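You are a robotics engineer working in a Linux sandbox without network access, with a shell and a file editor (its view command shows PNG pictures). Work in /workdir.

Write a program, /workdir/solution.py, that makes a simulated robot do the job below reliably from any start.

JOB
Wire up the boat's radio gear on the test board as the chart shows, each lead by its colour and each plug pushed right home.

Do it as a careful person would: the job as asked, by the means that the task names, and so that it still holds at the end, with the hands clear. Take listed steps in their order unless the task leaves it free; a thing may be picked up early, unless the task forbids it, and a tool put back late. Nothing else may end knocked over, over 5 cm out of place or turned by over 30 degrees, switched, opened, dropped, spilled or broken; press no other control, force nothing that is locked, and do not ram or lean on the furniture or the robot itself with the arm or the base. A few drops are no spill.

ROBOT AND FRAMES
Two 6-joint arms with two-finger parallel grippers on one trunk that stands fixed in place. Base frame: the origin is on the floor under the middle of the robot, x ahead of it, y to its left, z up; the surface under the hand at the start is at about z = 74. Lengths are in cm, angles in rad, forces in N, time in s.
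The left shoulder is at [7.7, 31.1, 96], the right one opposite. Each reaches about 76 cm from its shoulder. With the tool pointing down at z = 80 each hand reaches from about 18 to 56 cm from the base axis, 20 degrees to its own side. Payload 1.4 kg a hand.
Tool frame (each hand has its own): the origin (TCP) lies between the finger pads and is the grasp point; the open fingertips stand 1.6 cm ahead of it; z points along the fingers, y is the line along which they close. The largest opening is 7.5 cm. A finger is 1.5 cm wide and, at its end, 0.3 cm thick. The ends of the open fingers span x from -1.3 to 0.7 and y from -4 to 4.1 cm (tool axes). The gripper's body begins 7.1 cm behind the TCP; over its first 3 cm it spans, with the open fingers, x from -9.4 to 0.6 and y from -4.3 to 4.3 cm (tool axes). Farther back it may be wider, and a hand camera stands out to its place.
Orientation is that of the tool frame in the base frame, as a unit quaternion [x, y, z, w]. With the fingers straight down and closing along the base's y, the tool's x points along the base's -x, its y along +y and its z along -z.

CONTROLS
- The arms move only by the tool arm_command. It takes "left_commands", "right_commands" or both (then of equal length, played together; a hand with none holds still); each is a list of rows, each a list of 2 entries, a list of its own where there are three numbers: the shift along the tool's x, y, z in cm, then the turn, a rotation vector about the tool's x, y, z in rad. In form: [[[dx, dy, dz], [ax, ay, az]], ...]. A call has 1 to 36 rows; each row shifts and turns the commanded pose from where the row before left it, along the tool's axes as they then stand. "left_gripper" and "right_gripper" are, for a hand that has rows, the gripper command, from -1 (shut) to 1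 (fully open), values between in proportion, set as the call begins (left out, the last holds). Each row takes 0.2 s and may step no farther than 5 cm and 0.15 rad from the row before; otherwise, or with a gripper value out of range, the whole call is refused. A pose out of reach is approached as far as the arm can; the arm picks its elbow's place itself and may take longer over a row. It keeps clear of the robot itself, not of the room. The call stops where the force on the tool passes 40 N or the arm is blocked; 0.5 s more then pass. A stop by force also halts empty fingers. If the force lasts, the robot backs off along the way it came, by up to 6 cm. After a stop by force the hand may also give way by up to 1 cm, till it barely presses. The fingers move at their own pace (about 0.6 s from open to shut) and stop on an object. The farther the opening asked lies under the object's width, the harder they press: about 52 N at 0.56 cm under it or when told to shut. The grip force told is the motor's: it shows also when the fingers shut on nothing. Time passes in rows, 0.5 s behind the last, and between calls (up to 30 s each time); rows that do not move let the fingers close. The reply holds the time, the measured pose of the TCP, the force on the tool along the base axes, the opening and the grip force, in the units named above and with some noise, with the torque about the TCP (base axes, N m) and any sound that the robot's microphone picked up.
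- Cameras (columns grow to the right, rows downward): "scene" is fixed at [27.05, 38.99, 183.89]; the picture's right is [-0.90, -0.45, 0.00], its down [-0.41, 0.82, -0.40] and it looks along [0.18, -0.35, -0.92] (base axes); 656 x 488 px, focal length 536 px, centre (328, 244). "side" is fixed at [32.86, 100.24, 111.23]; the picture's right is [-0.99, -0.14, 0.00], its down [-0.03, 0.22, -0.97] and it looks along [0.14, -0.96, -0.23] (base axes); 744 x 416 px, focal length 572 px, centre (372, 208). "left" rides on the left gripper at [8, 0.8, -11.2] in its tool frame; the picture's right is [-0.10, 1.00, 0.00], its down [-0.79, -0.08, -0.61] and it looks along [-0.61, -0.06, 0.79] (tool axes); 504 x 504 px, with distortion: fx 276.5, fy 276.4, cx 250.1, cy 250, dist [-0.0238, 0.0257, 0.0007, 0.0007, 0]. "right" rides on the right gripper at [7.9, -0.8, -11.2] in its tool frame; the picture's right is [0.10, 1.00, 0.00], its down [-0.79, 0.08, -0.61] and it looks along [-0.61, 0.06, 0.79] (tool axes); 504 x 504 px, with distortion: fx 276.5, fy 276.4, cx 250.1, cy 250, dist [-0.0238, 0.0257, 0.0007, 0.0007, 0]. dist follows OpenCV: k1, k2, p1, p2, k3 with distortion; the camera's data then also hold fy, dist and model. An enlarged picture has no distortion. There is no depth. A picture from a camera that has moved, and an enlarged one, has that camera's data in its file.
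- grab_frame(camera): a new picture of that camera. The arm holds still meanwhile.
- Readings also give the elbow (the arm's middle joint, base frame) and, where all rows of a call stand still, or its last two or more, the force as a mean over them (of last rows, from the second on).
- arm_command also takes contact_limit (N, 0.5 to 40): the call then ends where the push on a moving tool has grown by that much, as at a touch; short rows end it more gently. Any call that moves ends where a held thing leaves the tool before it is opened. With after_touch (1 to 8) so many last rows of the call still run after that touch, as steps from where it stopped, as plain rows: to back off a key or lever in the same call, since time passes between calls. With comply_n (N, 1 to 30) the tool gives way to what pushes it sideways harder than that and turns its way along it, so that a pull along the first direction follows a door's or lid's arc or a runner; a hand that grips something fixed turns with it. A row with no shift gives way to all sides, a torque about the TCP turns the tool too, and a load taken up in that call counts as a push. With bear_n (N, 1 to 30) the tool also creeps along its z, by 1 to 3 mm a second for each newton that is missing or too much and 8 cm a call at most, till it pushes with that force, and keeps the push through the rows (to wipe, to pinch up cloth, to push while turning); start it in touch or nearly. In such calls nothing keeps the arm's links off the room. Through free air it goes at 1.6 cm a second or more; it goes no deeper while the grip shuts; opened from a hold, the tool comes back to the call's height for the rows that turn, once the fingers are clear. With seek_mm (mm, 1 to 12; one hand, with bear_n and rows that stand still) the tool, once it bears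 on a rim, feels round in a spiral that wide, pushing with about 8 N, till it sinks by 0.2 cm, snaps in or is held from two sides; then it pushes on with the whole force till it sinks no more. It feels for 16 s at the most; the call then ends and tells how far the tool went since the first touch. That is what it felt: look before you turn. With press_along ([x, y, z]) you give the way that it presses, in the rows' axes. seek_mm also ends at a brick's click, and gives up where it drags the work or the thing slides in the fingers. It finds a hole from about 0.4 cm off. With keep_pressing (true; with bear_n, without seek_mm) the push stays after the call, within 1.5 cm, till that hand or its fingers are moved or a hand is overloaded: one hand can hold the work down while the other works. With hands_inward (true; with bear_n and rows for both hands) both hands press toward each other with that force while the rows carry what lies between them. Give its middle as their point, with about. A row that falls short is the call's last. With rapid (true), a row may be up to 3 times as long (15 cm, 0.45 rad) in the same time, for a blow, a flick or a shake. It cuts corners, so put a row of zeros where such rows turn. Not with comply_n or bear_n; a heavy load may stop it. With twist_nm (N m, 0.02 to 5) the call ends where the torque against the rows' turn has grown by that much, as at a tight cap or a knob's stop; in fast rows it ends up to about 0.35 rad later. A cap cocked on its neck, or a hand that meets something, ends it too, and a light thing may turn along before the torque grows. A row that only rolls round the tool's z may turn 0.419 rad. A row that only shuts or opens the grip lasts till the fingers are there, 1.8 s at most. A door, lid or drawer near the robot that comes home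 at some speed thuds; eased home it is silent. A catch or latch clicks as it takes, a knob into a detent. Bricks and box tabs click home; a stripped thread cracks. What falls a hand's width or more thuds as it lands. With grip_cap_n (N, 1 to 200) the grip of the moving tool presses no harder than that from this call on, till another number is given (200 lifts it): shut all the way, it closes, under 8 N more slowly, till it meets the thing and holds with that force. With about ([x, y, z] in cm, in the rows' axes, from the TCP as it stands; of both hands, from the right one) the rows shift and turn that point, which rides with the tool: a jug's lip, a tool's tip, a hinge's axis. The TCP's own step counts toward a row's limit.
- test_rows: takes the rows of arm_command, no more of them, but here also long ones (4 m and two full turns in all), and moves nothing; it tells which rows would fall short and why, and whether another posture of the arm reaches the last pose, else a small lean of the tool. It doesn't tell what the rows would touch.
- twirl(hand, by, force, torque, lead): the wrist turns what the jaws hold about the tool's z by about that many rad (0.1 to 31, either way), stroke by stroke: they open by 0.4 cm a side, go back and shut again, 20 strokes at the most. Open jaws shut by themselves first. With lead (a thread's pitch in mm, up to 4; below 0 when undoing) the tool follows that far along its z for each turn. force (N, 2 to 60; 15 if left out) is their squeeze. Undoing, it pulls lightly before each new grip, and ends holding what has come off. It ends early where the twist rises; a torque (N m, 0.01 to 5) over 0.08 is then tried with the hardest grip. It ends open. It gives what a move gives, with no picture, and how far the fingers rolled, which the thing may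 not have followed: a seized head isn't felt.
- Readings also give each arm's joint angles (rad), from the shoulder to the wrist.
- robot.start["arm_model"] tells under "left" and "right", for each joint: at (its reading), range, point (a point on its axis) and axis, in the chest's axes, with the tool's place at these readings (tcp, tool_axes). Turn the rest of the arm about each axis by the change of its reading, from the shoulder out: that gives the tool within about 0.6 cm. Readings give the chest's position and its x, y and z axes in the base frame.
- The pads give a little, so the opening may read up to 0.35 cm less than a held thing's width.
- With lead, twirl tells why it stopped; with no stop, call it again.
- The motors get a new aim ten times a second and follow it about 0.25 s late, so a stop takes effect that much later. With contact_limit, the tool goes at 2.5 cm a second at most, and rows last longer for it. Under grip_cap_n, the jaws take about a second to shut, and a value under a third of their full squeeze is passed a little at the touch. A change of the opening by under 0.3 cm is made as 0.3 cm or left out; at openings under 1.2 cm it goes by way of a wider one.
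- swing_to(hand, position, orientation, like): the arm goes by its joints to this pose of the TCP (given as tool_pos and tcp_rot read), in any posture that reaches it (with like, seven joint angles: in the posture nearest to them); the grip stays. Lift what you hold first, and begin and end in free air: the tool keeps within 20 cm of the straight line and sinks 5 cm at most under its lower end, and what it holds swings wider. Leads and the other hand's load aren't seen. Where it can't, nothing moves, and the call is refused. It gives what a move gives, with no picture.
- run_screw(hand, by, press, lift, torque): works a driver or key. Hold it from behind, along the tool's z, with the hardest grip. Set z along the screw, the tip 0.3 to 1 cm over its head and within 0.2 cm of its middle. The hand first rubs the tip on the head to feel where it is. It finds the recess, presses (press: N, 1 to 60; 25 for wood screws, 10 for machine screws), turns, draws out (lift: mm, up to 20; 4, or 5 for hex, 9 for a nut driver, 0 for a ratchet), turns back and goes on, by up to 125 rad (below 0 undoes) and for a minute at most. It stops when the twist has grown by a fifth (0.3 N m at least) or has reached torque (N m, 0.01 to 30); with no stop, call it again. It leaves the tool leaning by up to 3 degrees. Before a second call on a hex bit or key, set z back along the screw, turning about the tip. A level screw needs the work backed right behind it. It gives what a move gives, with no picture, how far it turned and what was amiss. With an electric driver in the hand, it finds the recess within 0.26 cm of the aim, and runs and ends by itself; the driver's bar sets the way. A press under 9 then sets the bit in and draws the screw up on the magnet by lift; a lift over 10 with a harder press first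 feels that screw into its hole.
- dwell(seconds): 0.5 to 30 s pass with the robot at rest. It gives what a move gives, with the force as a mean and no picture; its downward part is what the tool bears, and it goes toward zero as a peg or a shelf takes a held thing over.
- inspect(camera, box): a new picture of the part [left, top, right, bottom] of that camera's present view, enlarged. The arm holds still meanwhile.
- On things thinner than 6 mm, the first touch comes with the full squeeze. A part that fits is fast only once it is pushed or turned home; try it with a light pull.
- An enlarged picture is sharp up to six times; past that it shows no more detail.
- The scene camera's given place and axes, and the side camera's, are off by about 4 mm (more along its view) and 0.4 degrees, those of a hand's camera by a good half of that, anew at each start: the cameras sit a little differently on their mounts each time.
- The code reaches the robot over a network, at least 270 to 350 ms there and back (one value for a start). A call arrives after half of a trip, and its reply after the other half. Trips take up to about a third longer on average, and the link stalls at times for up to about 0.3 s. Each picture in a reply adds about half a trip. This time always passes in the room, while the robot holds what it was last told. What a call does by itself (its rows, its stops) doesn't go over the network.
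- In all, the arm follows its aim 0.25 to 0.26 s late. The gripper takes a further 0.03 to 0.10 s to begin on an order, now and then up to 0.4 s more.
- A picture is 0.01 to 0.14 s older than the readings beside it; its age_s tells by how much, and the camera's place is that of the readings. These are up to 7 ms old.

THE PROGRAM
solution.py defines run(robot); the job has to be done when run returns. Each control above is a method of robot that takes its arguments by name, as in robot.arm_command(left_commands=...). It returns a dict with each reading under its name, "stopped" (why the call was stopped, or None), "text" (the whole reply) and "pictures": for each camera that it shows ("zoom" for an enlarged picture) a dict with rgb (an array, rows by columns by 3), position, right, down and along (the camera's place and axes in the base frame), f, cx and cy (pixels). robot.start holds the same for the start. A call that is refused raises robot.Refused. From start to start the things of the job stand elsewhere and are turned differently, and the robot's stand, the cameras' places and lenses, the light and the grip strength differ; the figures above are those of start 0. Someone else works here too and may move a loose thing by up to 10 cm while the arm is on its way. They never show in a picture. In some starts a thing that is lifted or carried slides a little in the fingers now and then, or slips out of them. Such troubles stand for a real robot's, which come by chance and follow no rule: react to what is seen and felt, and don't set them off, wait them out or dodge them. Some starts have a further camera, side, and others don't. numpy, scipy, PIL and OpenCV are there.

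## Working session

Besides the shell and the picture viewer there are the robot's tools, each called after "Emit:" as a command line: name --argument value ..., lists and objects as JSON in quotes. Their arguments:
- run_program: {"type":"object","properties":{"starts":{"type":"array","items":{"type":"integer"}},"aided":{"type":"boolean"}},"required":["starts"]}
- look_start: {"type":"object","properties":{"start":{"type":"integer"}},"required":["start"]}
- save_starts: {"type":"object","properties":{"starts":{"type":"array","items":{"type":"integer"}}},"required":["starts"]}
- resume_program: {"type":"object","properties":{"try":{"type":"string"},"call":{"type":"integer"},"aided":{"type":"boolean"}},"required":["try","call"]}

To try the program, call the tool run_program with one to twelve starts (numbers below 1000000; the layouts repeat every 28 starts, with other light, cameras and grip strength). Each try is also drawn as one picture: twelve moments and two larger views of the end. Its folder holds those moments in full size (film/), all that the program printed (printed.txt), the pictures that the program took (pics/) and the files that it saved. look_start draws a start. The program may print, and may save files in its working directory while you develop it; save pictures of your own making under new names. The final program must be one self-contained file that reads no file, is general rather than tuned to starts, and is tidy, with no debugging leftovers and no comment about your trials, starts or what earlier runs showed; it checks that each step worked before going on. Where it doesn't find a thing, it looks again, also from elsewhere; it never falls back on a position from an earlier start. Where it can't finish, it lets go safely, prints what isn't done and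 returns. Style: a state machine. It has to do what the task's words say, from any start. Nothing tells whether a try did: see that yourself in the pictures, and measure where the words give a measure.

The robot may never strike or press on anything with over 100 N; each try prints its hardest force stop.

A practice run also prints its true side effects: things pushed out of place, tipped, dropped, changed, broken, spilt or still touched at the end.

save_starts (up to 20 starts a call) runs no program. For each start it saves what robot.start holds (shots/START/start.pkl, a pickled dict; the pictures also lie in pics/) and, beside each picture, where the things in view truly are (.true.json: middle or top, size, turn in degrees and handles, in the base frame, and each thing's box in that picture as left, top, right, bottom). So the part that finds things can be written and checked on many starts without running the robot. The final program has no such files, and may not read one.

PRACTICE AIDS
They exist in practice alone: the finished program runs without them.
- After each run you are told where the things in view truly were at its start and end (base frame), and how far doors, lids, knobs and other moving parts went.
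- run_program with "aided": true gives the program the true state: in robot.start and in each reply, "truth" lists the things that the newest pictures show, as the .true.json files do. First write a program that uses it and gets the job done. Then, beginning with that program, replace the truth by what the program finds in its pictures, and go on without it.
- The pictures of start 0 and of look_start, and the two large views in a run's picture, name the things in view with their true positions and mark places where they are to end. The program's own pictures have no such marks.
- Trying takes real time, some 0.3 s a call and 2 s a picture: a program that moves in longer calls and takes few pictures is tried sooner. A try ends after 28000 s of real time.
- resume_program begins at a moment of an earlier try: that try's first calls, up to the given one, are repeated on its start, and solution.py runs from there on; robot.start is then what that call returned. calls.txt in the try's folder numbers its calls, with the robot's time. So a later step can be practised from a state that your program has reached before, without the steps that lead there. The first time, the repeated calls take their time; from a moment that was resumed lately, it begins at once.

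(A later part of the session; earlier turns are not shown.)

View /workdir/v/scene0.png

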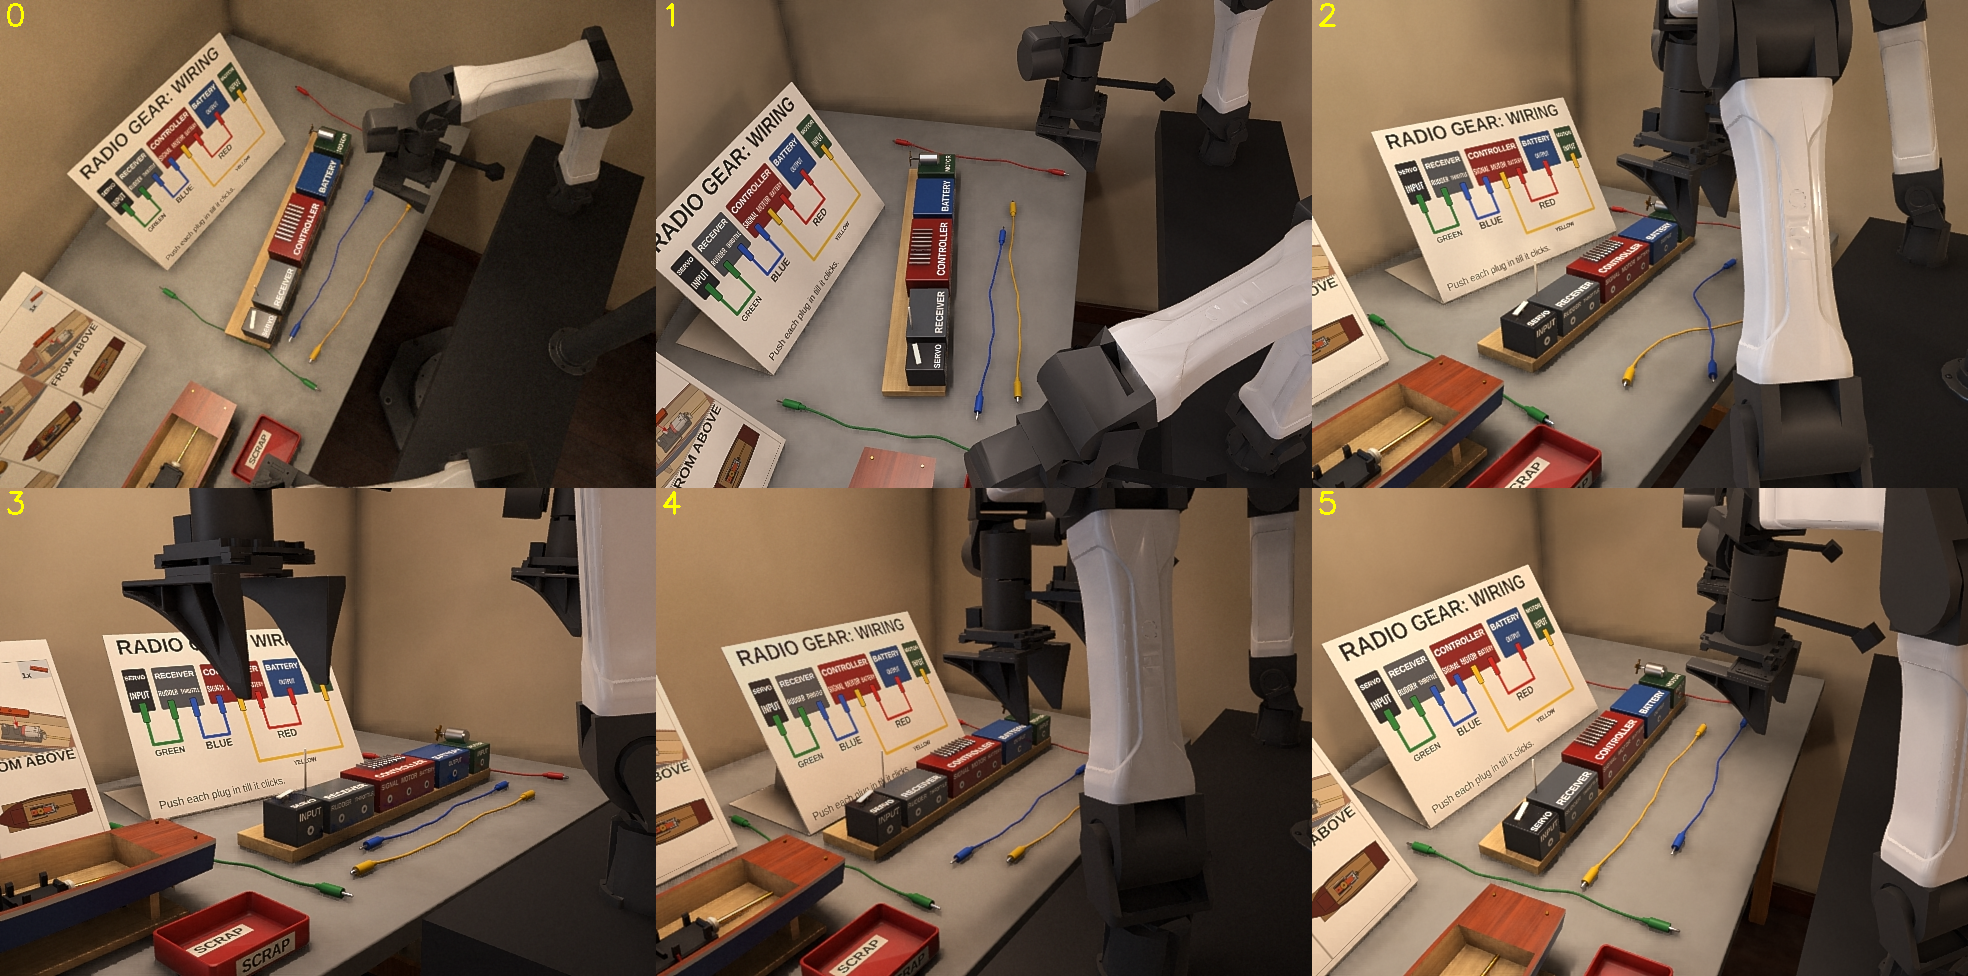

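View /workdir/v/scene6.png

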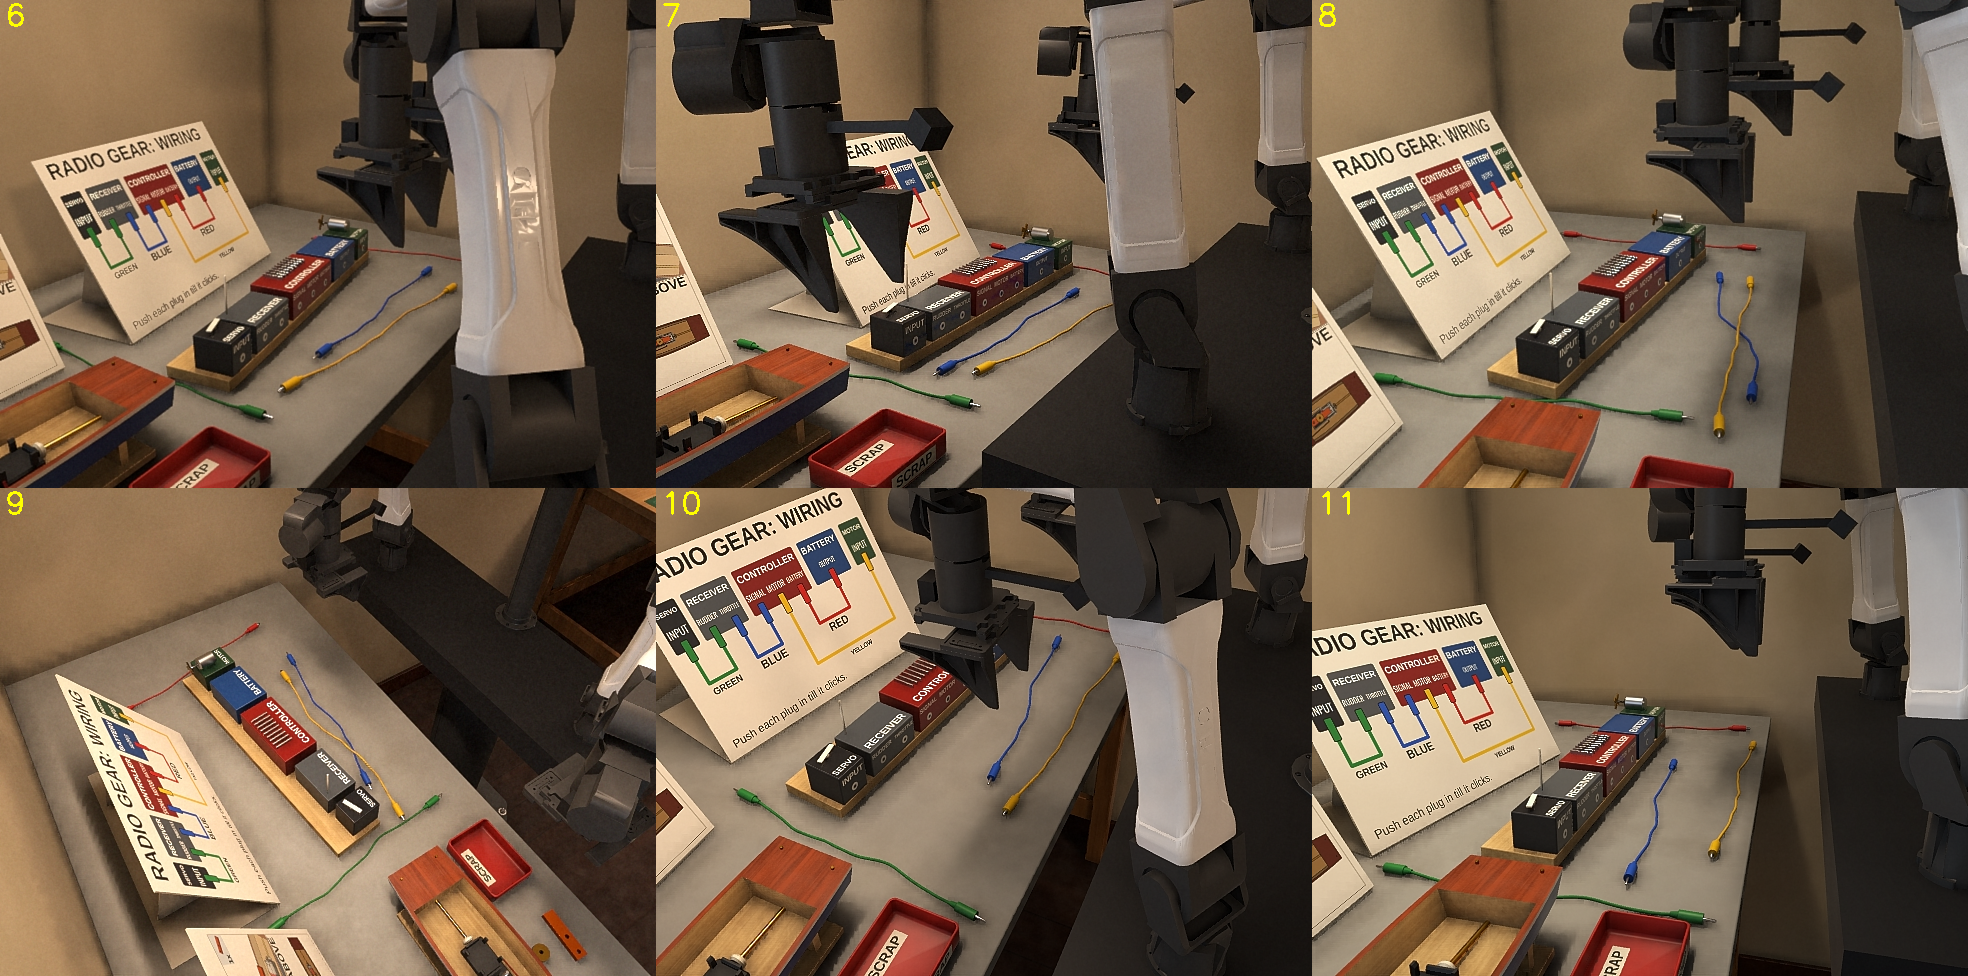

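View /workdir/v/scene12.png

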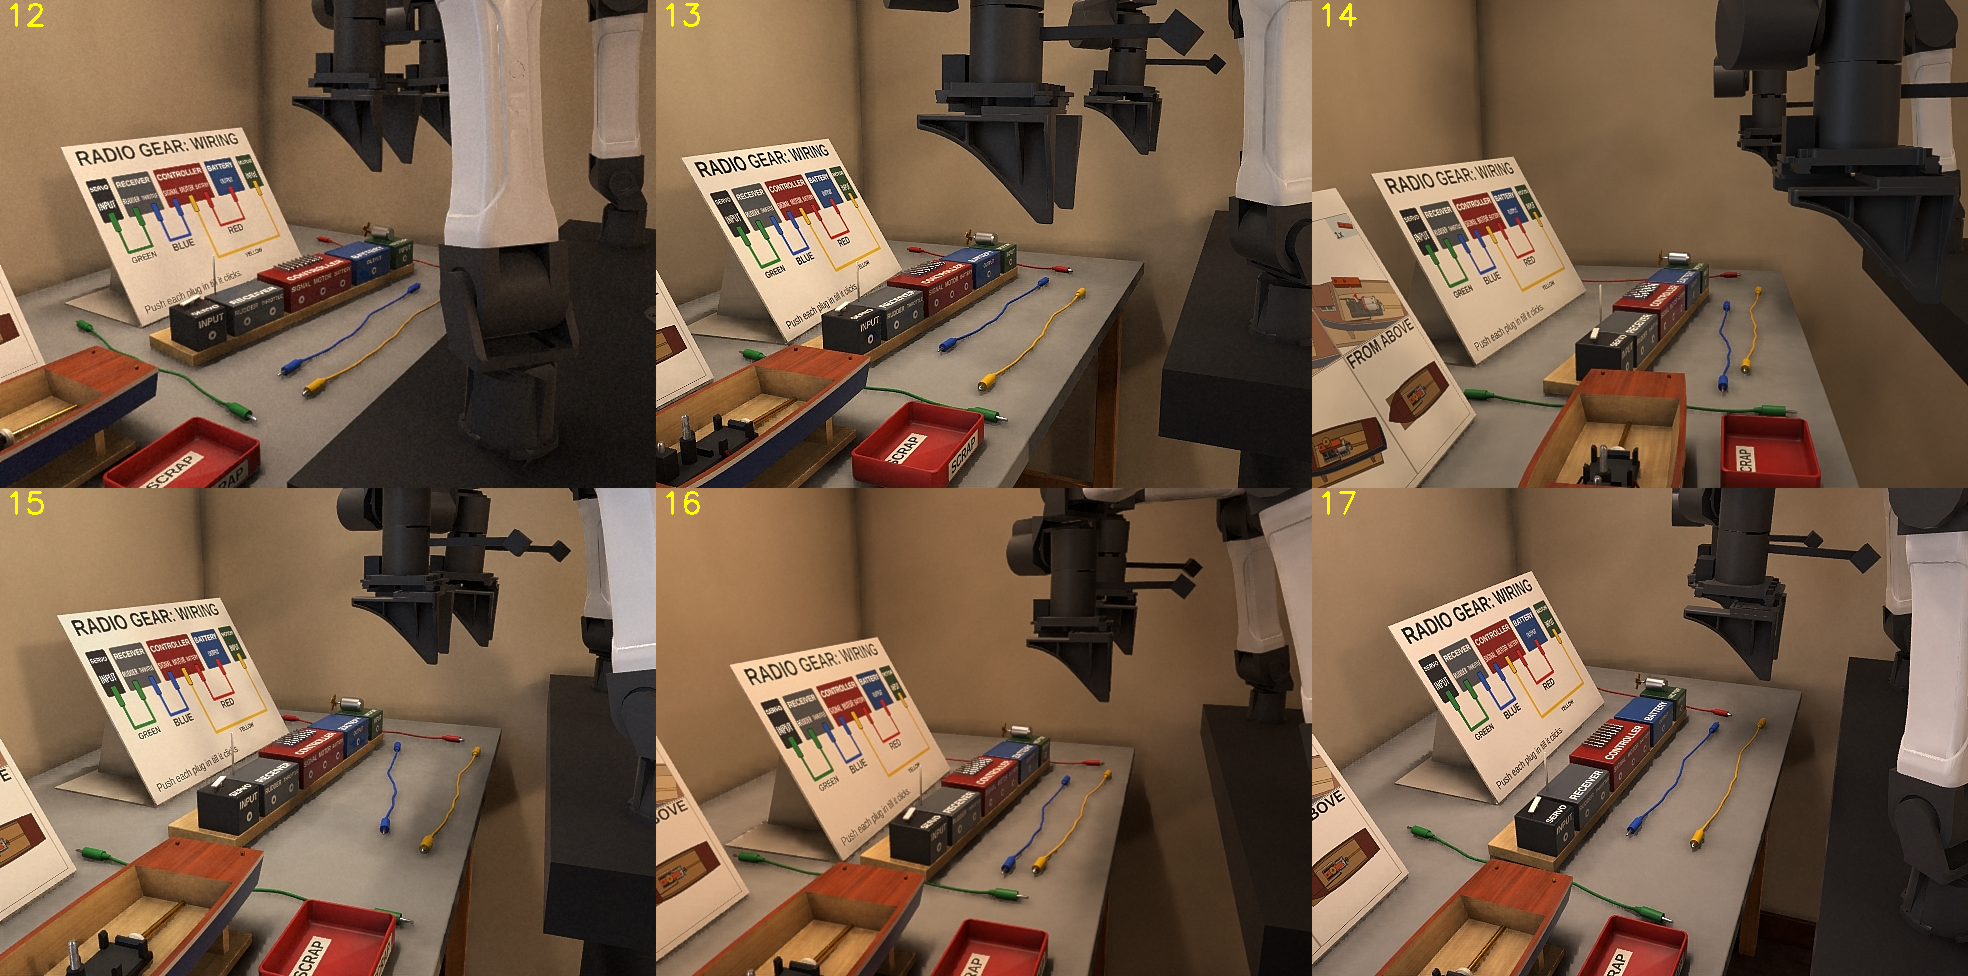

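View /workdir/v/scene18.png

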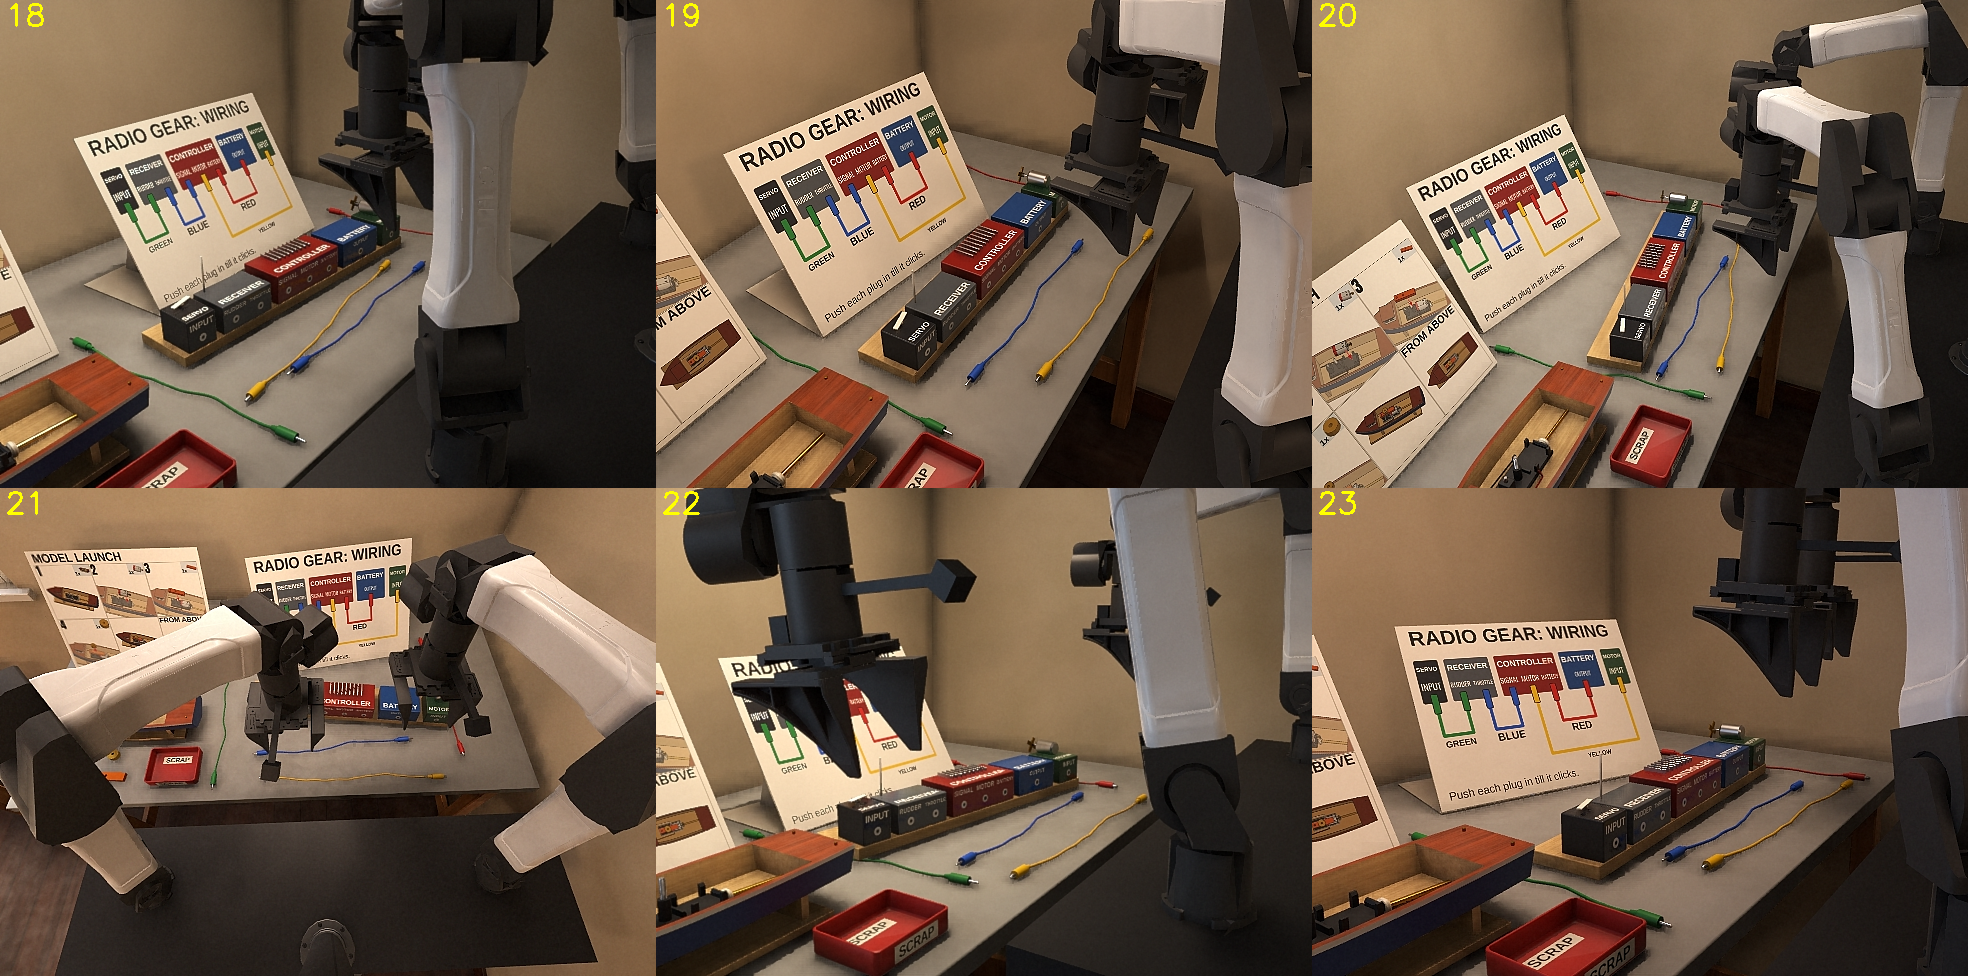

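View /workdir/v/scene24.png

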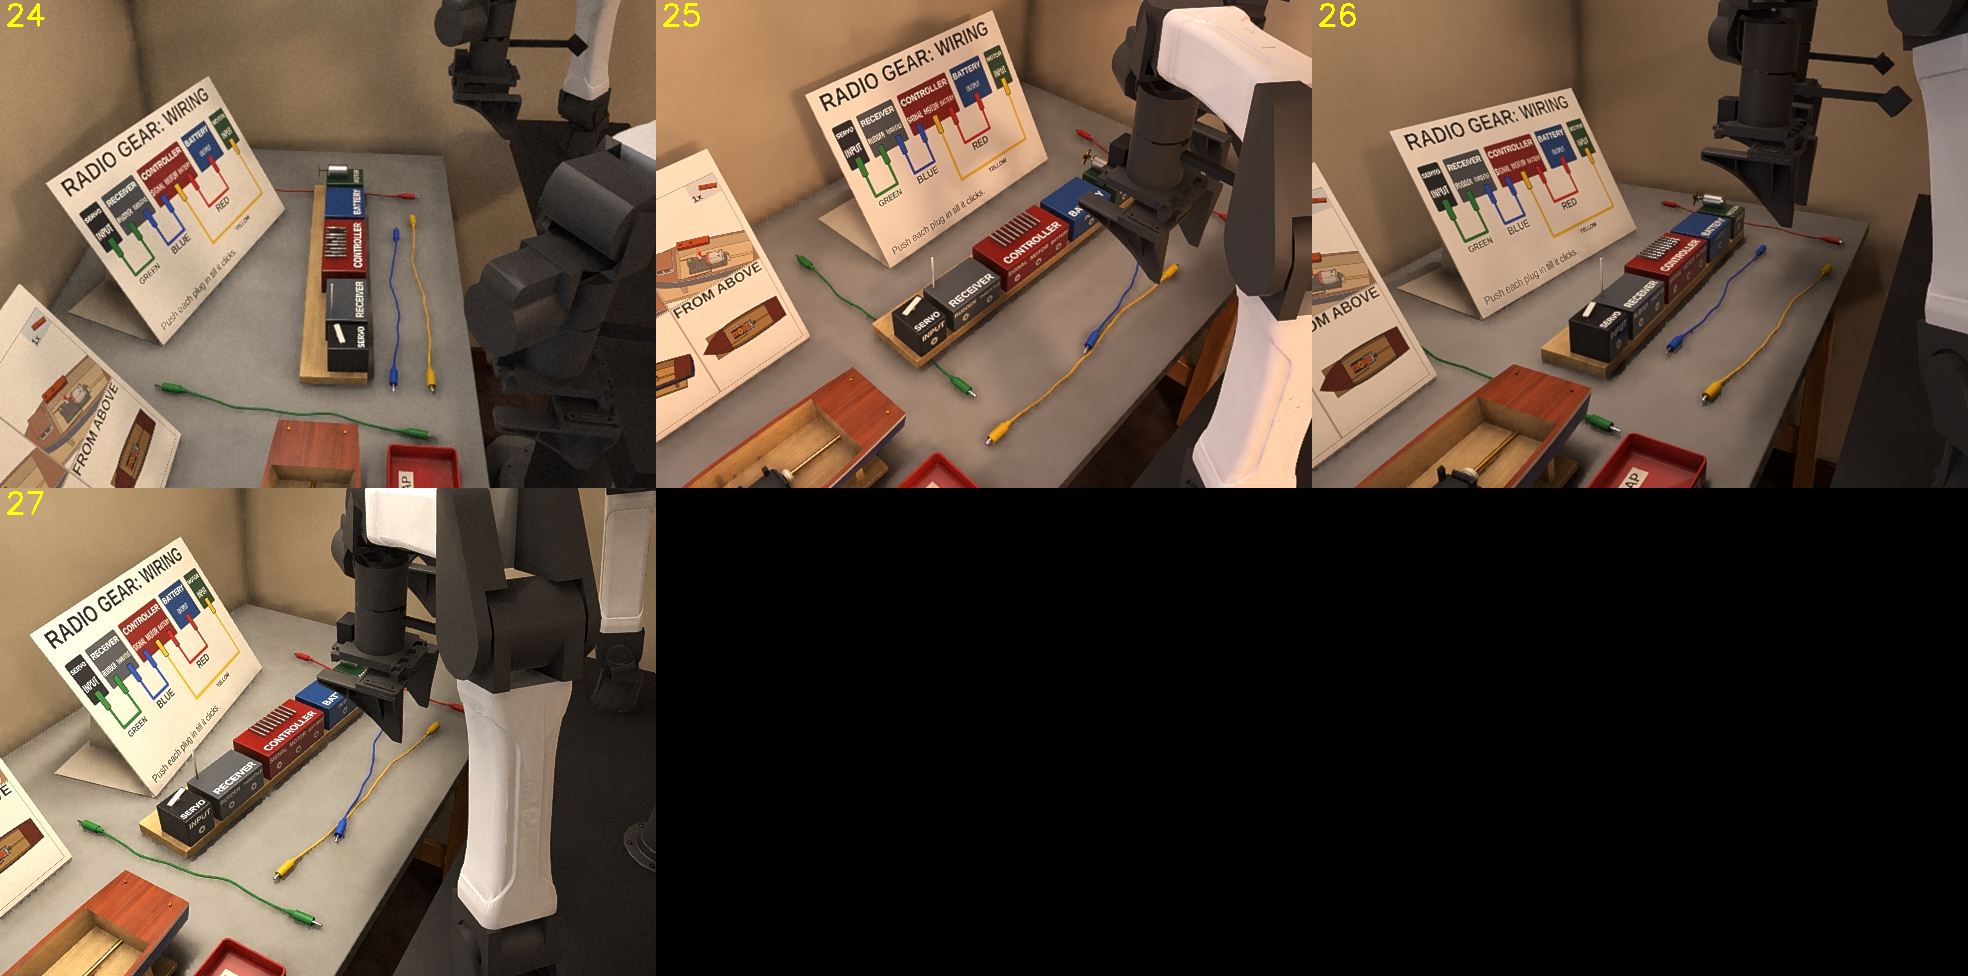

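```bash
mkdir -p /workdir/dev && cd /workdir
cat > dev/kin.py <<'E'
import numpy as np, pickle
from scipy.spatial.transform import Rotation as Rot
class Arm:
    def __init__(s,m,chest):
        keep=[0,1,3,4,5,6]
        s.at=np.array(m['at'])[keep]; s.rng=np.array(m['range'])[keep]
        s.pt=np.array(m['point'])[keep]+chest; s.ax=np.array(m['axis'])[keep]
        s.ax/=np.linalg.norm(s.ax,axis=1)[:,None]
        s.tcp=np.array(m['tcp'])+chest; s.R=np.array(m['tool_axes']).T
    def fk(s,q):
        R=np.eye(3);t=np.zeros(3);P=[];A=[]
        for i in range(6):
            P.append(R@s.pt[i]+t);A.append(R@s.ax[i])
            r=Rot.from_rotvec(s.ax[i]*(q[i]-s.at[i])).as_matrix()
            t=R@(s.pt[i]-r@s.pt[i])+t;R=R@r
        return R@s.tcp+t,R@s.R,np.array(P),np.array(A)
E
cat > /tmp/a.py <<'E'
import sys; sys.path.insert(0,'dev')
from kin import *
np.set_printoptions(precision=3,suppress=True)
for st in (0,2,13):
  s=pickle.load(open(f'shots/{st}/start.pkl','rb'))
  for h in ('left','right'):
    a=Arm(s['arm_model'][h],np.array([0,0,96.]))
    p,R,P,A=a.fk(np.zeros(6)); print(st,h,p,R.ravel()); 
    if st==0: print(np.hstack([P,A]))
    c=s['pictures'][h]; Rt=Rot.from_quat(s[h+'_tcp_rot']).as_matrix()
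    print('  cam',Rt.T@(c['position']-s[h+'_tool_pos']),Rt.T@c['right'],Rt.T@c['along'],c['f'],c['cx'],c['cy'],c['dist'])
for st in range(28):
  s=pickle.load(open(f'shots/{st}/start.pkl','rb'))
  c=s['pictures']['left'];print(st,c['f'],c['cx'],c['cy'],c['dist'],s['pictures']['side']['position'])
E
python3 /tmp/a.py
```

```text
0 left [  6.393  13.367 154.315] [ 1. -0. -0. -0.  0. -1.  0.  1.  0.]
[[  6.     30.     91.91    0.      0.     -1.   ]
 [  8.     29.995  96.      0.      1.      0.   ]
 [  8.     29.994 122.402   0.      1.     -0.   ]
 [  1.998  30.003 146.904   0.      1.      0.   ]
 [ -1.945  29.998 154.311  -1.      0.      0.   ]
 [  1.998  26.474 154.317   0.      1.     -0.   ]]
  cam [  8.044   0.803 -11.193] [-0.099  0.995 -0.   ] [-0.609 -0.061  0.791] 276.5 250.1 250.0 [-0.024  0.026  0.001  0.001  0.   ]
0 right [  6.401 -13.368 154.299] [ 1.  0. -0.  0.  0.  1.  0. -1.  0.]
[[  6.    -30.     91.91    0.      0.      1.   ]
 [  8.001 -30.002  96.      0.      1.      0.   ]
 [  8.003 -29.996 122.399   0.      1.     -0.   ]
 [  2.    -29.997 146.897   0.      1.      0.   ]
 [ -1.946 -30.    154.298   1.      0.     -0.   ]
 [  2.    -26.468 154.299  -0.      1.      0.   ]]
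  cam [  7.859  -0.821 -11.123] [0.096 0.995 0.001] [-0.608  0.057  0.792] 276.5 250.1 250.0 [-0.024  0.026  0.001  0.001  0.   ]
2 left [  6.397  13.36  154.309] [ 1. -0. -0.  0. -0. -1.  0.  1.  0.]
  cam [  8.015   0.713 -11.176] [-0.096  0.995 -0.001] [-0.609 -0.058  0.791] 276.5 250.1 250.0 [-0.024  0.026  0.001  0.001  0.   ]
2 right [  6.396 -13.366 154.306] [ 1.  0. -0.  0.  0.  1.  0. -1.  0.]
  cam [  7.888  -0.741 -11.135] [ 0.098  0.995 -0.   ] [-0.609  0.06   0.791] 276.5 250.1 250.0 [-0.024  0.026  0.001  0.001  0.   ]
13 left [  6.402  13.364 154.294] [ 1.  0.  0.  0.  0. -1.  0.  1.  0.]
  cam [  8.002   0.835 -11.188] [-0.099  0.995 -0.   ] [-0.609 -0.06   0.791] 276.5 250.1 250.0 [-0.024  0.026  0.001  0.001  0.   ]
13 right [  6.396 -13.369 154.312] [ 1. -0. -0.  0.  0.  1. -0. -1.  0.]
  cam [  7.913  -0.865 -11.123] [0.099 0.995 0.001] [-0.61   0.059  0.79 ] 276.5 250.1 250.0 [-0.024  0.026  0.001  0.001  0.   ]
0 276.5 250.1 250.0 [-0.024  0.026  0.001  0.001  0.   ] [ 32.86 100.24 111.23]
1 276.5 250.1 250.0 [-0.024  0.026  0.001  0.001  0.   ] [ 11.22  25.25 220.27]
2 276.5 250.1 250.0 [-0.024  0.026  0.001  0.001  0.   ] [ 25.49 143.33 146.8 ]
3 276.5 250.1 250.0 [-0.024  0.026  0.001  0.001  0.   ] [  8.35 164.12 118.14]
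4 276.5 250.1 250.0 [-0.024  0.026  0.001  0.001  0.   ] [ 19.14 150.45 138.31]
5 276.5 250.1 250.0 [-0.024  0.026  0.001  0.001  0.   ] [ -8.6  145.38 148.25]
6 276.5 250.1 250.0 [-0.024  0.026  0.001  0.001  0.   ] [-35.41 123.59 145.6 ]
7 276.5 250.1 250.0 [-0.024  0.026  0.001  0.001  0.   ] [-44.5  140.99 144.79]
8 276.5 250.1 250.0 [-0.024  0.026  0.001  0.001  0.   ] [  8.86 152.31 137.94]
9 276.5 250.1 250.0 [-0.024  0.026  0.001  0.001  0.   ] [  1.56 122.14 116.08]
10 276.5 250.1 250.0 [-0.024  0.026  0.001  0.001  0.   ] [-40.6  179.18 176.28]
11 276.5 250.1 250.0 [-0.024  0.026  0.001  0.001  0.   ] [  7.61 154.07 131.37]
12 276.5 250.1 250.0 [-0.024  0.026  0.001  0.001  0.   ] [ 20.21 153.89 125.78]
13 276.5 250.1 250.0 [-0.024  0.026  0.001  0.001  0.   ] [-16.5  168.02 120.22]
14 276.5 250.1 250.0 [-0.024  0.026  0.001  0.001  0.   ] [-23.49 147.24 119.47]
15 276.5 250.1 250.0 [-0.024  0.026  0.001  0.001  0.   ] [  3.77 154.56 158.5 ]
16 276.5 250.1 250.0 [-0.024  0.026  0.001  0.001  0.   ] [  7.24 158.65 124.33]
17 276.5 250.1 250.0 [-0.024  0.026  0.001  0.001  0.   ] [ -1.06 147.74 149.4 ]
18 276.5 250.1 250.0 [-0.024  0.026  0.001  0.001  0.   ] [-48.45 126.38 156.81]
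19 276.5 250.1 250.0 [-0.024  0.026  0.001  0.001  0.   ] [-32.51 138.17 139.52]
20 276.5 250.1 250.0 [-0.024  0.026  0.001  0.001  0.   ] [-20.64 185.08 143.24]
21 276.5 250.1 250.0 [-0.024  0.026  0.001  0.001  0.   ] [ 11.32  75.95 118.36]
22 276.5 250.1 250.0 [-0.024  0.026  0.001  0.001  0.   ] [ 66.22  89.81 123.87]
23 276.5 250.1 250.0 [-0.024  0.026  0.001  0.001  0.   ] [ 29.64 150.06 116.52]
24 276.5 250.1 250.0 [-0.024  0.026  0.001  0.001  0.   ] [-24.8  158.47 134.75]
25 276.5 250.1 250.0 [-0.024  0.026  0.001  0.001  0.   ] [  1.35 154.01 141.39]
26 276.5 250.1 250.0 [-0.024  0.026  0.001  0.001  0.   ] [-12.6  141.01 145.15]
27 276.5 250.1 250.0 [-0.024  0.026  0.001  0.001  0.   ] [-10.92 146.38 137.19]
```

```bash
cd /workdir && cat > dev/base.py <<'E'
import numpy as np, pickle, cv2, time
from scipy.spatial.transform import Rotation as Rot
np.set_printoptions(precision=3,suppress=True,linewidth=200)
LOG=[]
def ori(yaw,pitch):
    """tool pointing down, leaning forward by pitch, heading yaw"""
    R0=np.diag([-1.,1,-1])
    return Rot.from_euler('z',yaw).as_matrix()@Rot.from_euler('y',-pitch).as_matrix()@R0
def pose(r,h): return np.array(r[h+'_tool_pos'],float),Rot.from_quat(r[h+'_tcp_rot']).as_matrix()
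def rows(p,R,p1,R1,step=3.,turn=.12,n=None):
    rv=Rot.from_matrix(R.T@R1).as_rotvec()
    n=n or int(max(1,np.ceil(np.linalg.norm(p1-p)/step),np.ceil(np.linalg.norm(rv)/turn)))
    out=[];dR=Rot.from_rotvec(rv/n).as_matrix()
    for i in range(n):
        out.append([(R.T@(p1-p)/n).tolist(),(rv/n).tolist()]);R=R@dR
    return out
class Bot:
    def __init__(s,robot):
        s.robot=robot;s.r=robot.start;s.cmd={h:pose(s.r,h) for h in('left','right')}
    def call(s,name,**k):
        t=time.time();r=getattr(s.robot,name)(**k);dt=time.time()-t
        LOG.append((name,k,r))
        if 'left_tool_pos' in r: s.r=r
        print('##',len(LOG),name,{a:(b if 'commands' not in a else len(b)) for a,b in k.items()},'real %.1f'%dt,'t',r.get('time_s'),'pics',list(r.get('pictures',{})),'stopped',r.get('stopped'))
        return r
    def go(s,h,p,R,frommeas=True,step=3.,turn=.12,extra=0,**k):
        p=np.array(p,float);p0,R0=pose(s.r,h) if frommeas else s.cmd[h]
        rw=rows(p0,R0,p,R,step,turn)+[[[0,0,0],[0,0,0]]]*extra
        r=s.call('arm_command',**{h+'_commands':rw},**k);s.cmd[h]=(p,R)
        q,Q=pose(r,h);print('   want',p,'err',q-p,'rot',np.degrees(Rot.from_matrix(Q@R.T).as_rotvec()),'F',r[h+'_contact_force'],'w',r[h+'_grip_width'],r[h+'_grasp_force'])
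        return r
    def save(s):
        pickle.dump([('start',{},dict(s.robot.start))]+[(a,b,dict(c)) for a,b,c in LOG],open('log.pkl','wb'))
E
cat dev/base.py > solution.py; cat >> solution.py <<'E'
def run(robot):
    b=Bot(robot);D=np.radians
    print(robot.start.get('truth'))
    r=b.go('right',[36,-12,88],ori(0,D(30)));print(r['text']);print(r.keys())
    for i in range(2):
        r=b.call('arm_command',right_commands=[[[0,0,0],[0,0,0]]]);print(pose(r,'right')[0])
    r=b.go('right',[40,-10,82],ori(0,D(30)))
    for i in range(2):
        r=b.call('arm_command',right_commands=[[[0,0,0],[0,0,0]]]);print(pose(r,'right')[0])
    for i in range(4):
        r=b.call('arm_command',right_commands=[[[0,0.2,0],[0,0,0]]]);print(pose(r,'right')[0])
    for i in range(4):
        r=b.call('arm_command',right_commands=[[[0,-0.2,0],[0,0,0]]]);print(pose(r,'right')[0])
    r=b.call('grab_frame',camera='right');print(r['text'])
    r=b.call('inspect',camera='right',box=[126,100,378,352]);print(r['text']);print({k:(v if k!='rgb' else v.shape) for k,v in r['pictures']['zoom'].items()})
    r=b.call('inspect',camera='right',box=[200,200,300,260]);print({k:(v if k!='rgb' else v.shape) for k,v in r['pictures']['zoom'].items()})
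    r=b.call('inspect',camera='right',box=[0,0,504,504]);print({k:(v if k!='rgb' else v.shape) for k,v in r['pictures']['zoom'].items()})
    r=b.call('inspect',camera='scene',box=[200,100,400,350]);print({k:(v if k!='rgb' else v.shape) for k,v in r['pictures']['zoom'].items()})
    r=b.call('test_rows',right_commands=[[[0,0,40],[0,0,0]]]);print(r)
    r=b.go('right',[34,-18,88],ori(0,D(30)))
    r=b.call('grab_frame',camera='right')
    r=b.go('left',[32,12,88],ori(0,D(30)))
    r=b.call('grab_frame',camera='left')
    r=b.call('inspect',camera='left',box=[126,100,378,352])
    b.save()
E
```

```text
(no output)
```

Emit:
run_program --starts '[0]' --aided true

```text
start 0: the program ran to its end; ended at 26 s after 25 calls; force stops 0; side effects: none; picture: runs/003_start0/film.png
truly, at the start (base frame, cm): green lead middle [55.2, 24.0, 74.2]; green plug middle [37.0, 25.7, 74.6], turned 85.0 degrees; green plug middle [73.4, 22.2, 74.6], turned -96.0 degrees; blue lead middle [44.8, -0.6, 74.2]; blue plug middle [45.1, 17.7, 74.6], turned -1.0 degrees; blue plug middle [44.6, -18.9, 74.6], turned 179.0 degrees; yellow lead middle [37.0, -0.7, 74.2]; yellow plug middle [39.1, 19.8, 74.6], turned -6.0 degrees; yellow plug middle [35.1, -21.1, 74.6], turned 174.0 degrees; red lead middle [55.1, -35.0, 74.2]; red plug middle [37.4, -31.5, 74.6], turned 78.0 degrees; red plug middle [72.8, -38.7, 74.6], turned -102.0 degrees; scrap tray middle [38.5, 41.0, 75.4], turned -90.0 degrees; motor clamp middle [36.8, 57.0, 74.5], turned -95.0 degrees; thumb nut middle [42.3, 57.0, 74.8], turned 0.0 degrees; radio test board middle [55.9, -2.4, 80.3], turned -83.0 degrees
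truly, at the end (base frame, cm): green lead middle [55.2, 24.0, 74.2]; green plug middle [37.0, 25.7, 74.6], turned 85.0 degrees; green plug middle [73.4, 22.2, 74.6], turned -96.0 degrees; blue lead middle [44.8, -0.6, 74.2]; blue plug middle [45.1, 17.7, 74.6], turned -1.0 degrees; blue plug middle [44.6, -18.9, 74.6], turned 179.0 degrees; yellow lead middle [37.0, -0.7, 74.2]; yellow plug middle [39.1, 19.8, 74.6], turned -6.0 degrees; yellow plug middle [35.1, -21.1, 74.6], turned 174.0 degrees; red lead middle [55.1, -35.0, 74.2]; red plug middle [37.4, -31.5, 74.6], turned 78.0 degrees; red plug middle [72.8, -38.7, 74.6], turned -102.0 degrees; radio test board middle [55.9, -2.4, 80.3], turned -83.0 degrees; scrap tray middle [38.5, 41.0, 75.4], turned -90.0 degrees
': 90, 'foot_top_z': [74.0, 75.3]}, {'name': 'blue lead', 'centre': [44.8, -0.6, 74.2], 'corners': [[45.0, 15.4, 74.6], [45.0, 15.4, 74.6], [44.6, -16.6, 74.6], [44.6, -16.6, 74.6]], 'top_z': 74.6}, {'name': 'blue plug', 'centre': [45.1, 17.7, 74.6], 'size': [1.2, 1.2, 5.0], 'yaw': -1.0, 'tilt': 90, 'foot_top_z': [74.0, 75.3]}, {'name': 'blue plug', 'centre': [44.6, -18.9, 74.6], 'size': [1.2, 1.2, 5.0], 'yaw': 179.0, 'tilt': 90, 'foot_top_z': [74.0, 75.3]}, {'name': 'yellow lead', 'centre': [37.0, -0.7, 74.2], 'corners': [[38.9, 17.8, 74.6], [35.3, -19.1, 74.6], [35.3, -19.1, 74.6], [38.9, 17.8, 74.6]], 'top_z': 74.6}, {'name': 'yellow plug', 'centre': [39.1, 19.8, 74.6], 'size': [1.2, 1.2, 4.6], 'yaw': -6.0, 'tilt': 90, 'foot_top_z': [73.9, 75.3]}, {'name': 'yellow plug', 'centre': [35.1, -21.1, 74.6], 'size': [1.2, 1.2, 4.6], 'yaw': 174.0, 'tilt': 90, 'foot_top_z': [73.9, 75.3]}, {'name': 'red lead', 'centre': [55.1, -35.0, 74.2], 'corners': [[39.4, -31.9, 74.6], [39.4, -31.9, 74.6], [70.8, -38.3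, 74.6], [70.8, -38.3, 74.6]], 'top_z': 74.6}, {'name': 'red plug', 'centre': [37.4, -31.5, 74.6], 'size': [1.2, 1.2, 4.6], 'yaw': 78.0, 'tilt': 90, 'foot_top_z': [73.9, 75.3]}, {'name': 'red plug', 'centre': [72.8, -38.7, 74.6], 'size': [1.2, 1.2, 4.6], 'yaw': -102.0, 'tilt': 90, 'foot_top_z': [73.9, 75.3]}, {'name': 'radio test board', 'centre': [55.9, -2.4, 80.3], 'size': [53.0, 10.1, 12.5], 'yaw': -83.0, 'tilt': 0, 'foot_top_z': [74.0, 86.6]}, {'name': 'scrap tray', 'centre': [38.5, 41.0, 75.4], 'size': [12.0, 9.0, 2.8], 'yaw': -90.0, 'tilt': 0, 'foot_top_z': [74.0, 76.8]}, {'name': 'motor clamp', 'centre': [36.8, 57.0, 74.5], 'size': [8.0, 2.0, 1.0], 'yaw': -95.0, 'tilt': 0, 'foot_top_z': [74.0, 75.0]}, {'name': 'thumb nut', 'centre': [42.3, 57.0, 74.8], 'size': [2.7, 2.7, 1.6], 'yaw': 0.0, 'tilt': 0, 'foot_top_z': [74.0, 75.6]}], 'pictures': {}}
## 21 arm_command {'right_commands': 4} real 0.8 t 20.7 pics [] stopped None
   want [ 34. -18.  88.] err [1.3  0.45 0.15] rot [ 0.156 -2.63  -1.026] F [1.2, 0.2, 0.6] w 7.5 0.1
## 22 grab_frame {'camera': 'right'} real 0.7 t None pics ['right'] stopped None
## 23 arm_command {'left_commands': 12} real 1.7 t 24.5 pics [] stopped None
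   want [32. 12. 88.] err [-0.98  0.63 -0.32] rot [ 0.725  2.233 -1.822] F [-1.0, 1.9, 0.2] w 7.5 0.0
## 24 grab_frame {'camera': 'left'} real 0.8 t None pics ['left'] stopped None
## 25 inspect {'camera': 'left', 'box': [126, 100, 378, 352]} real 0.7 t None pics ['zoom'] stopped None
```

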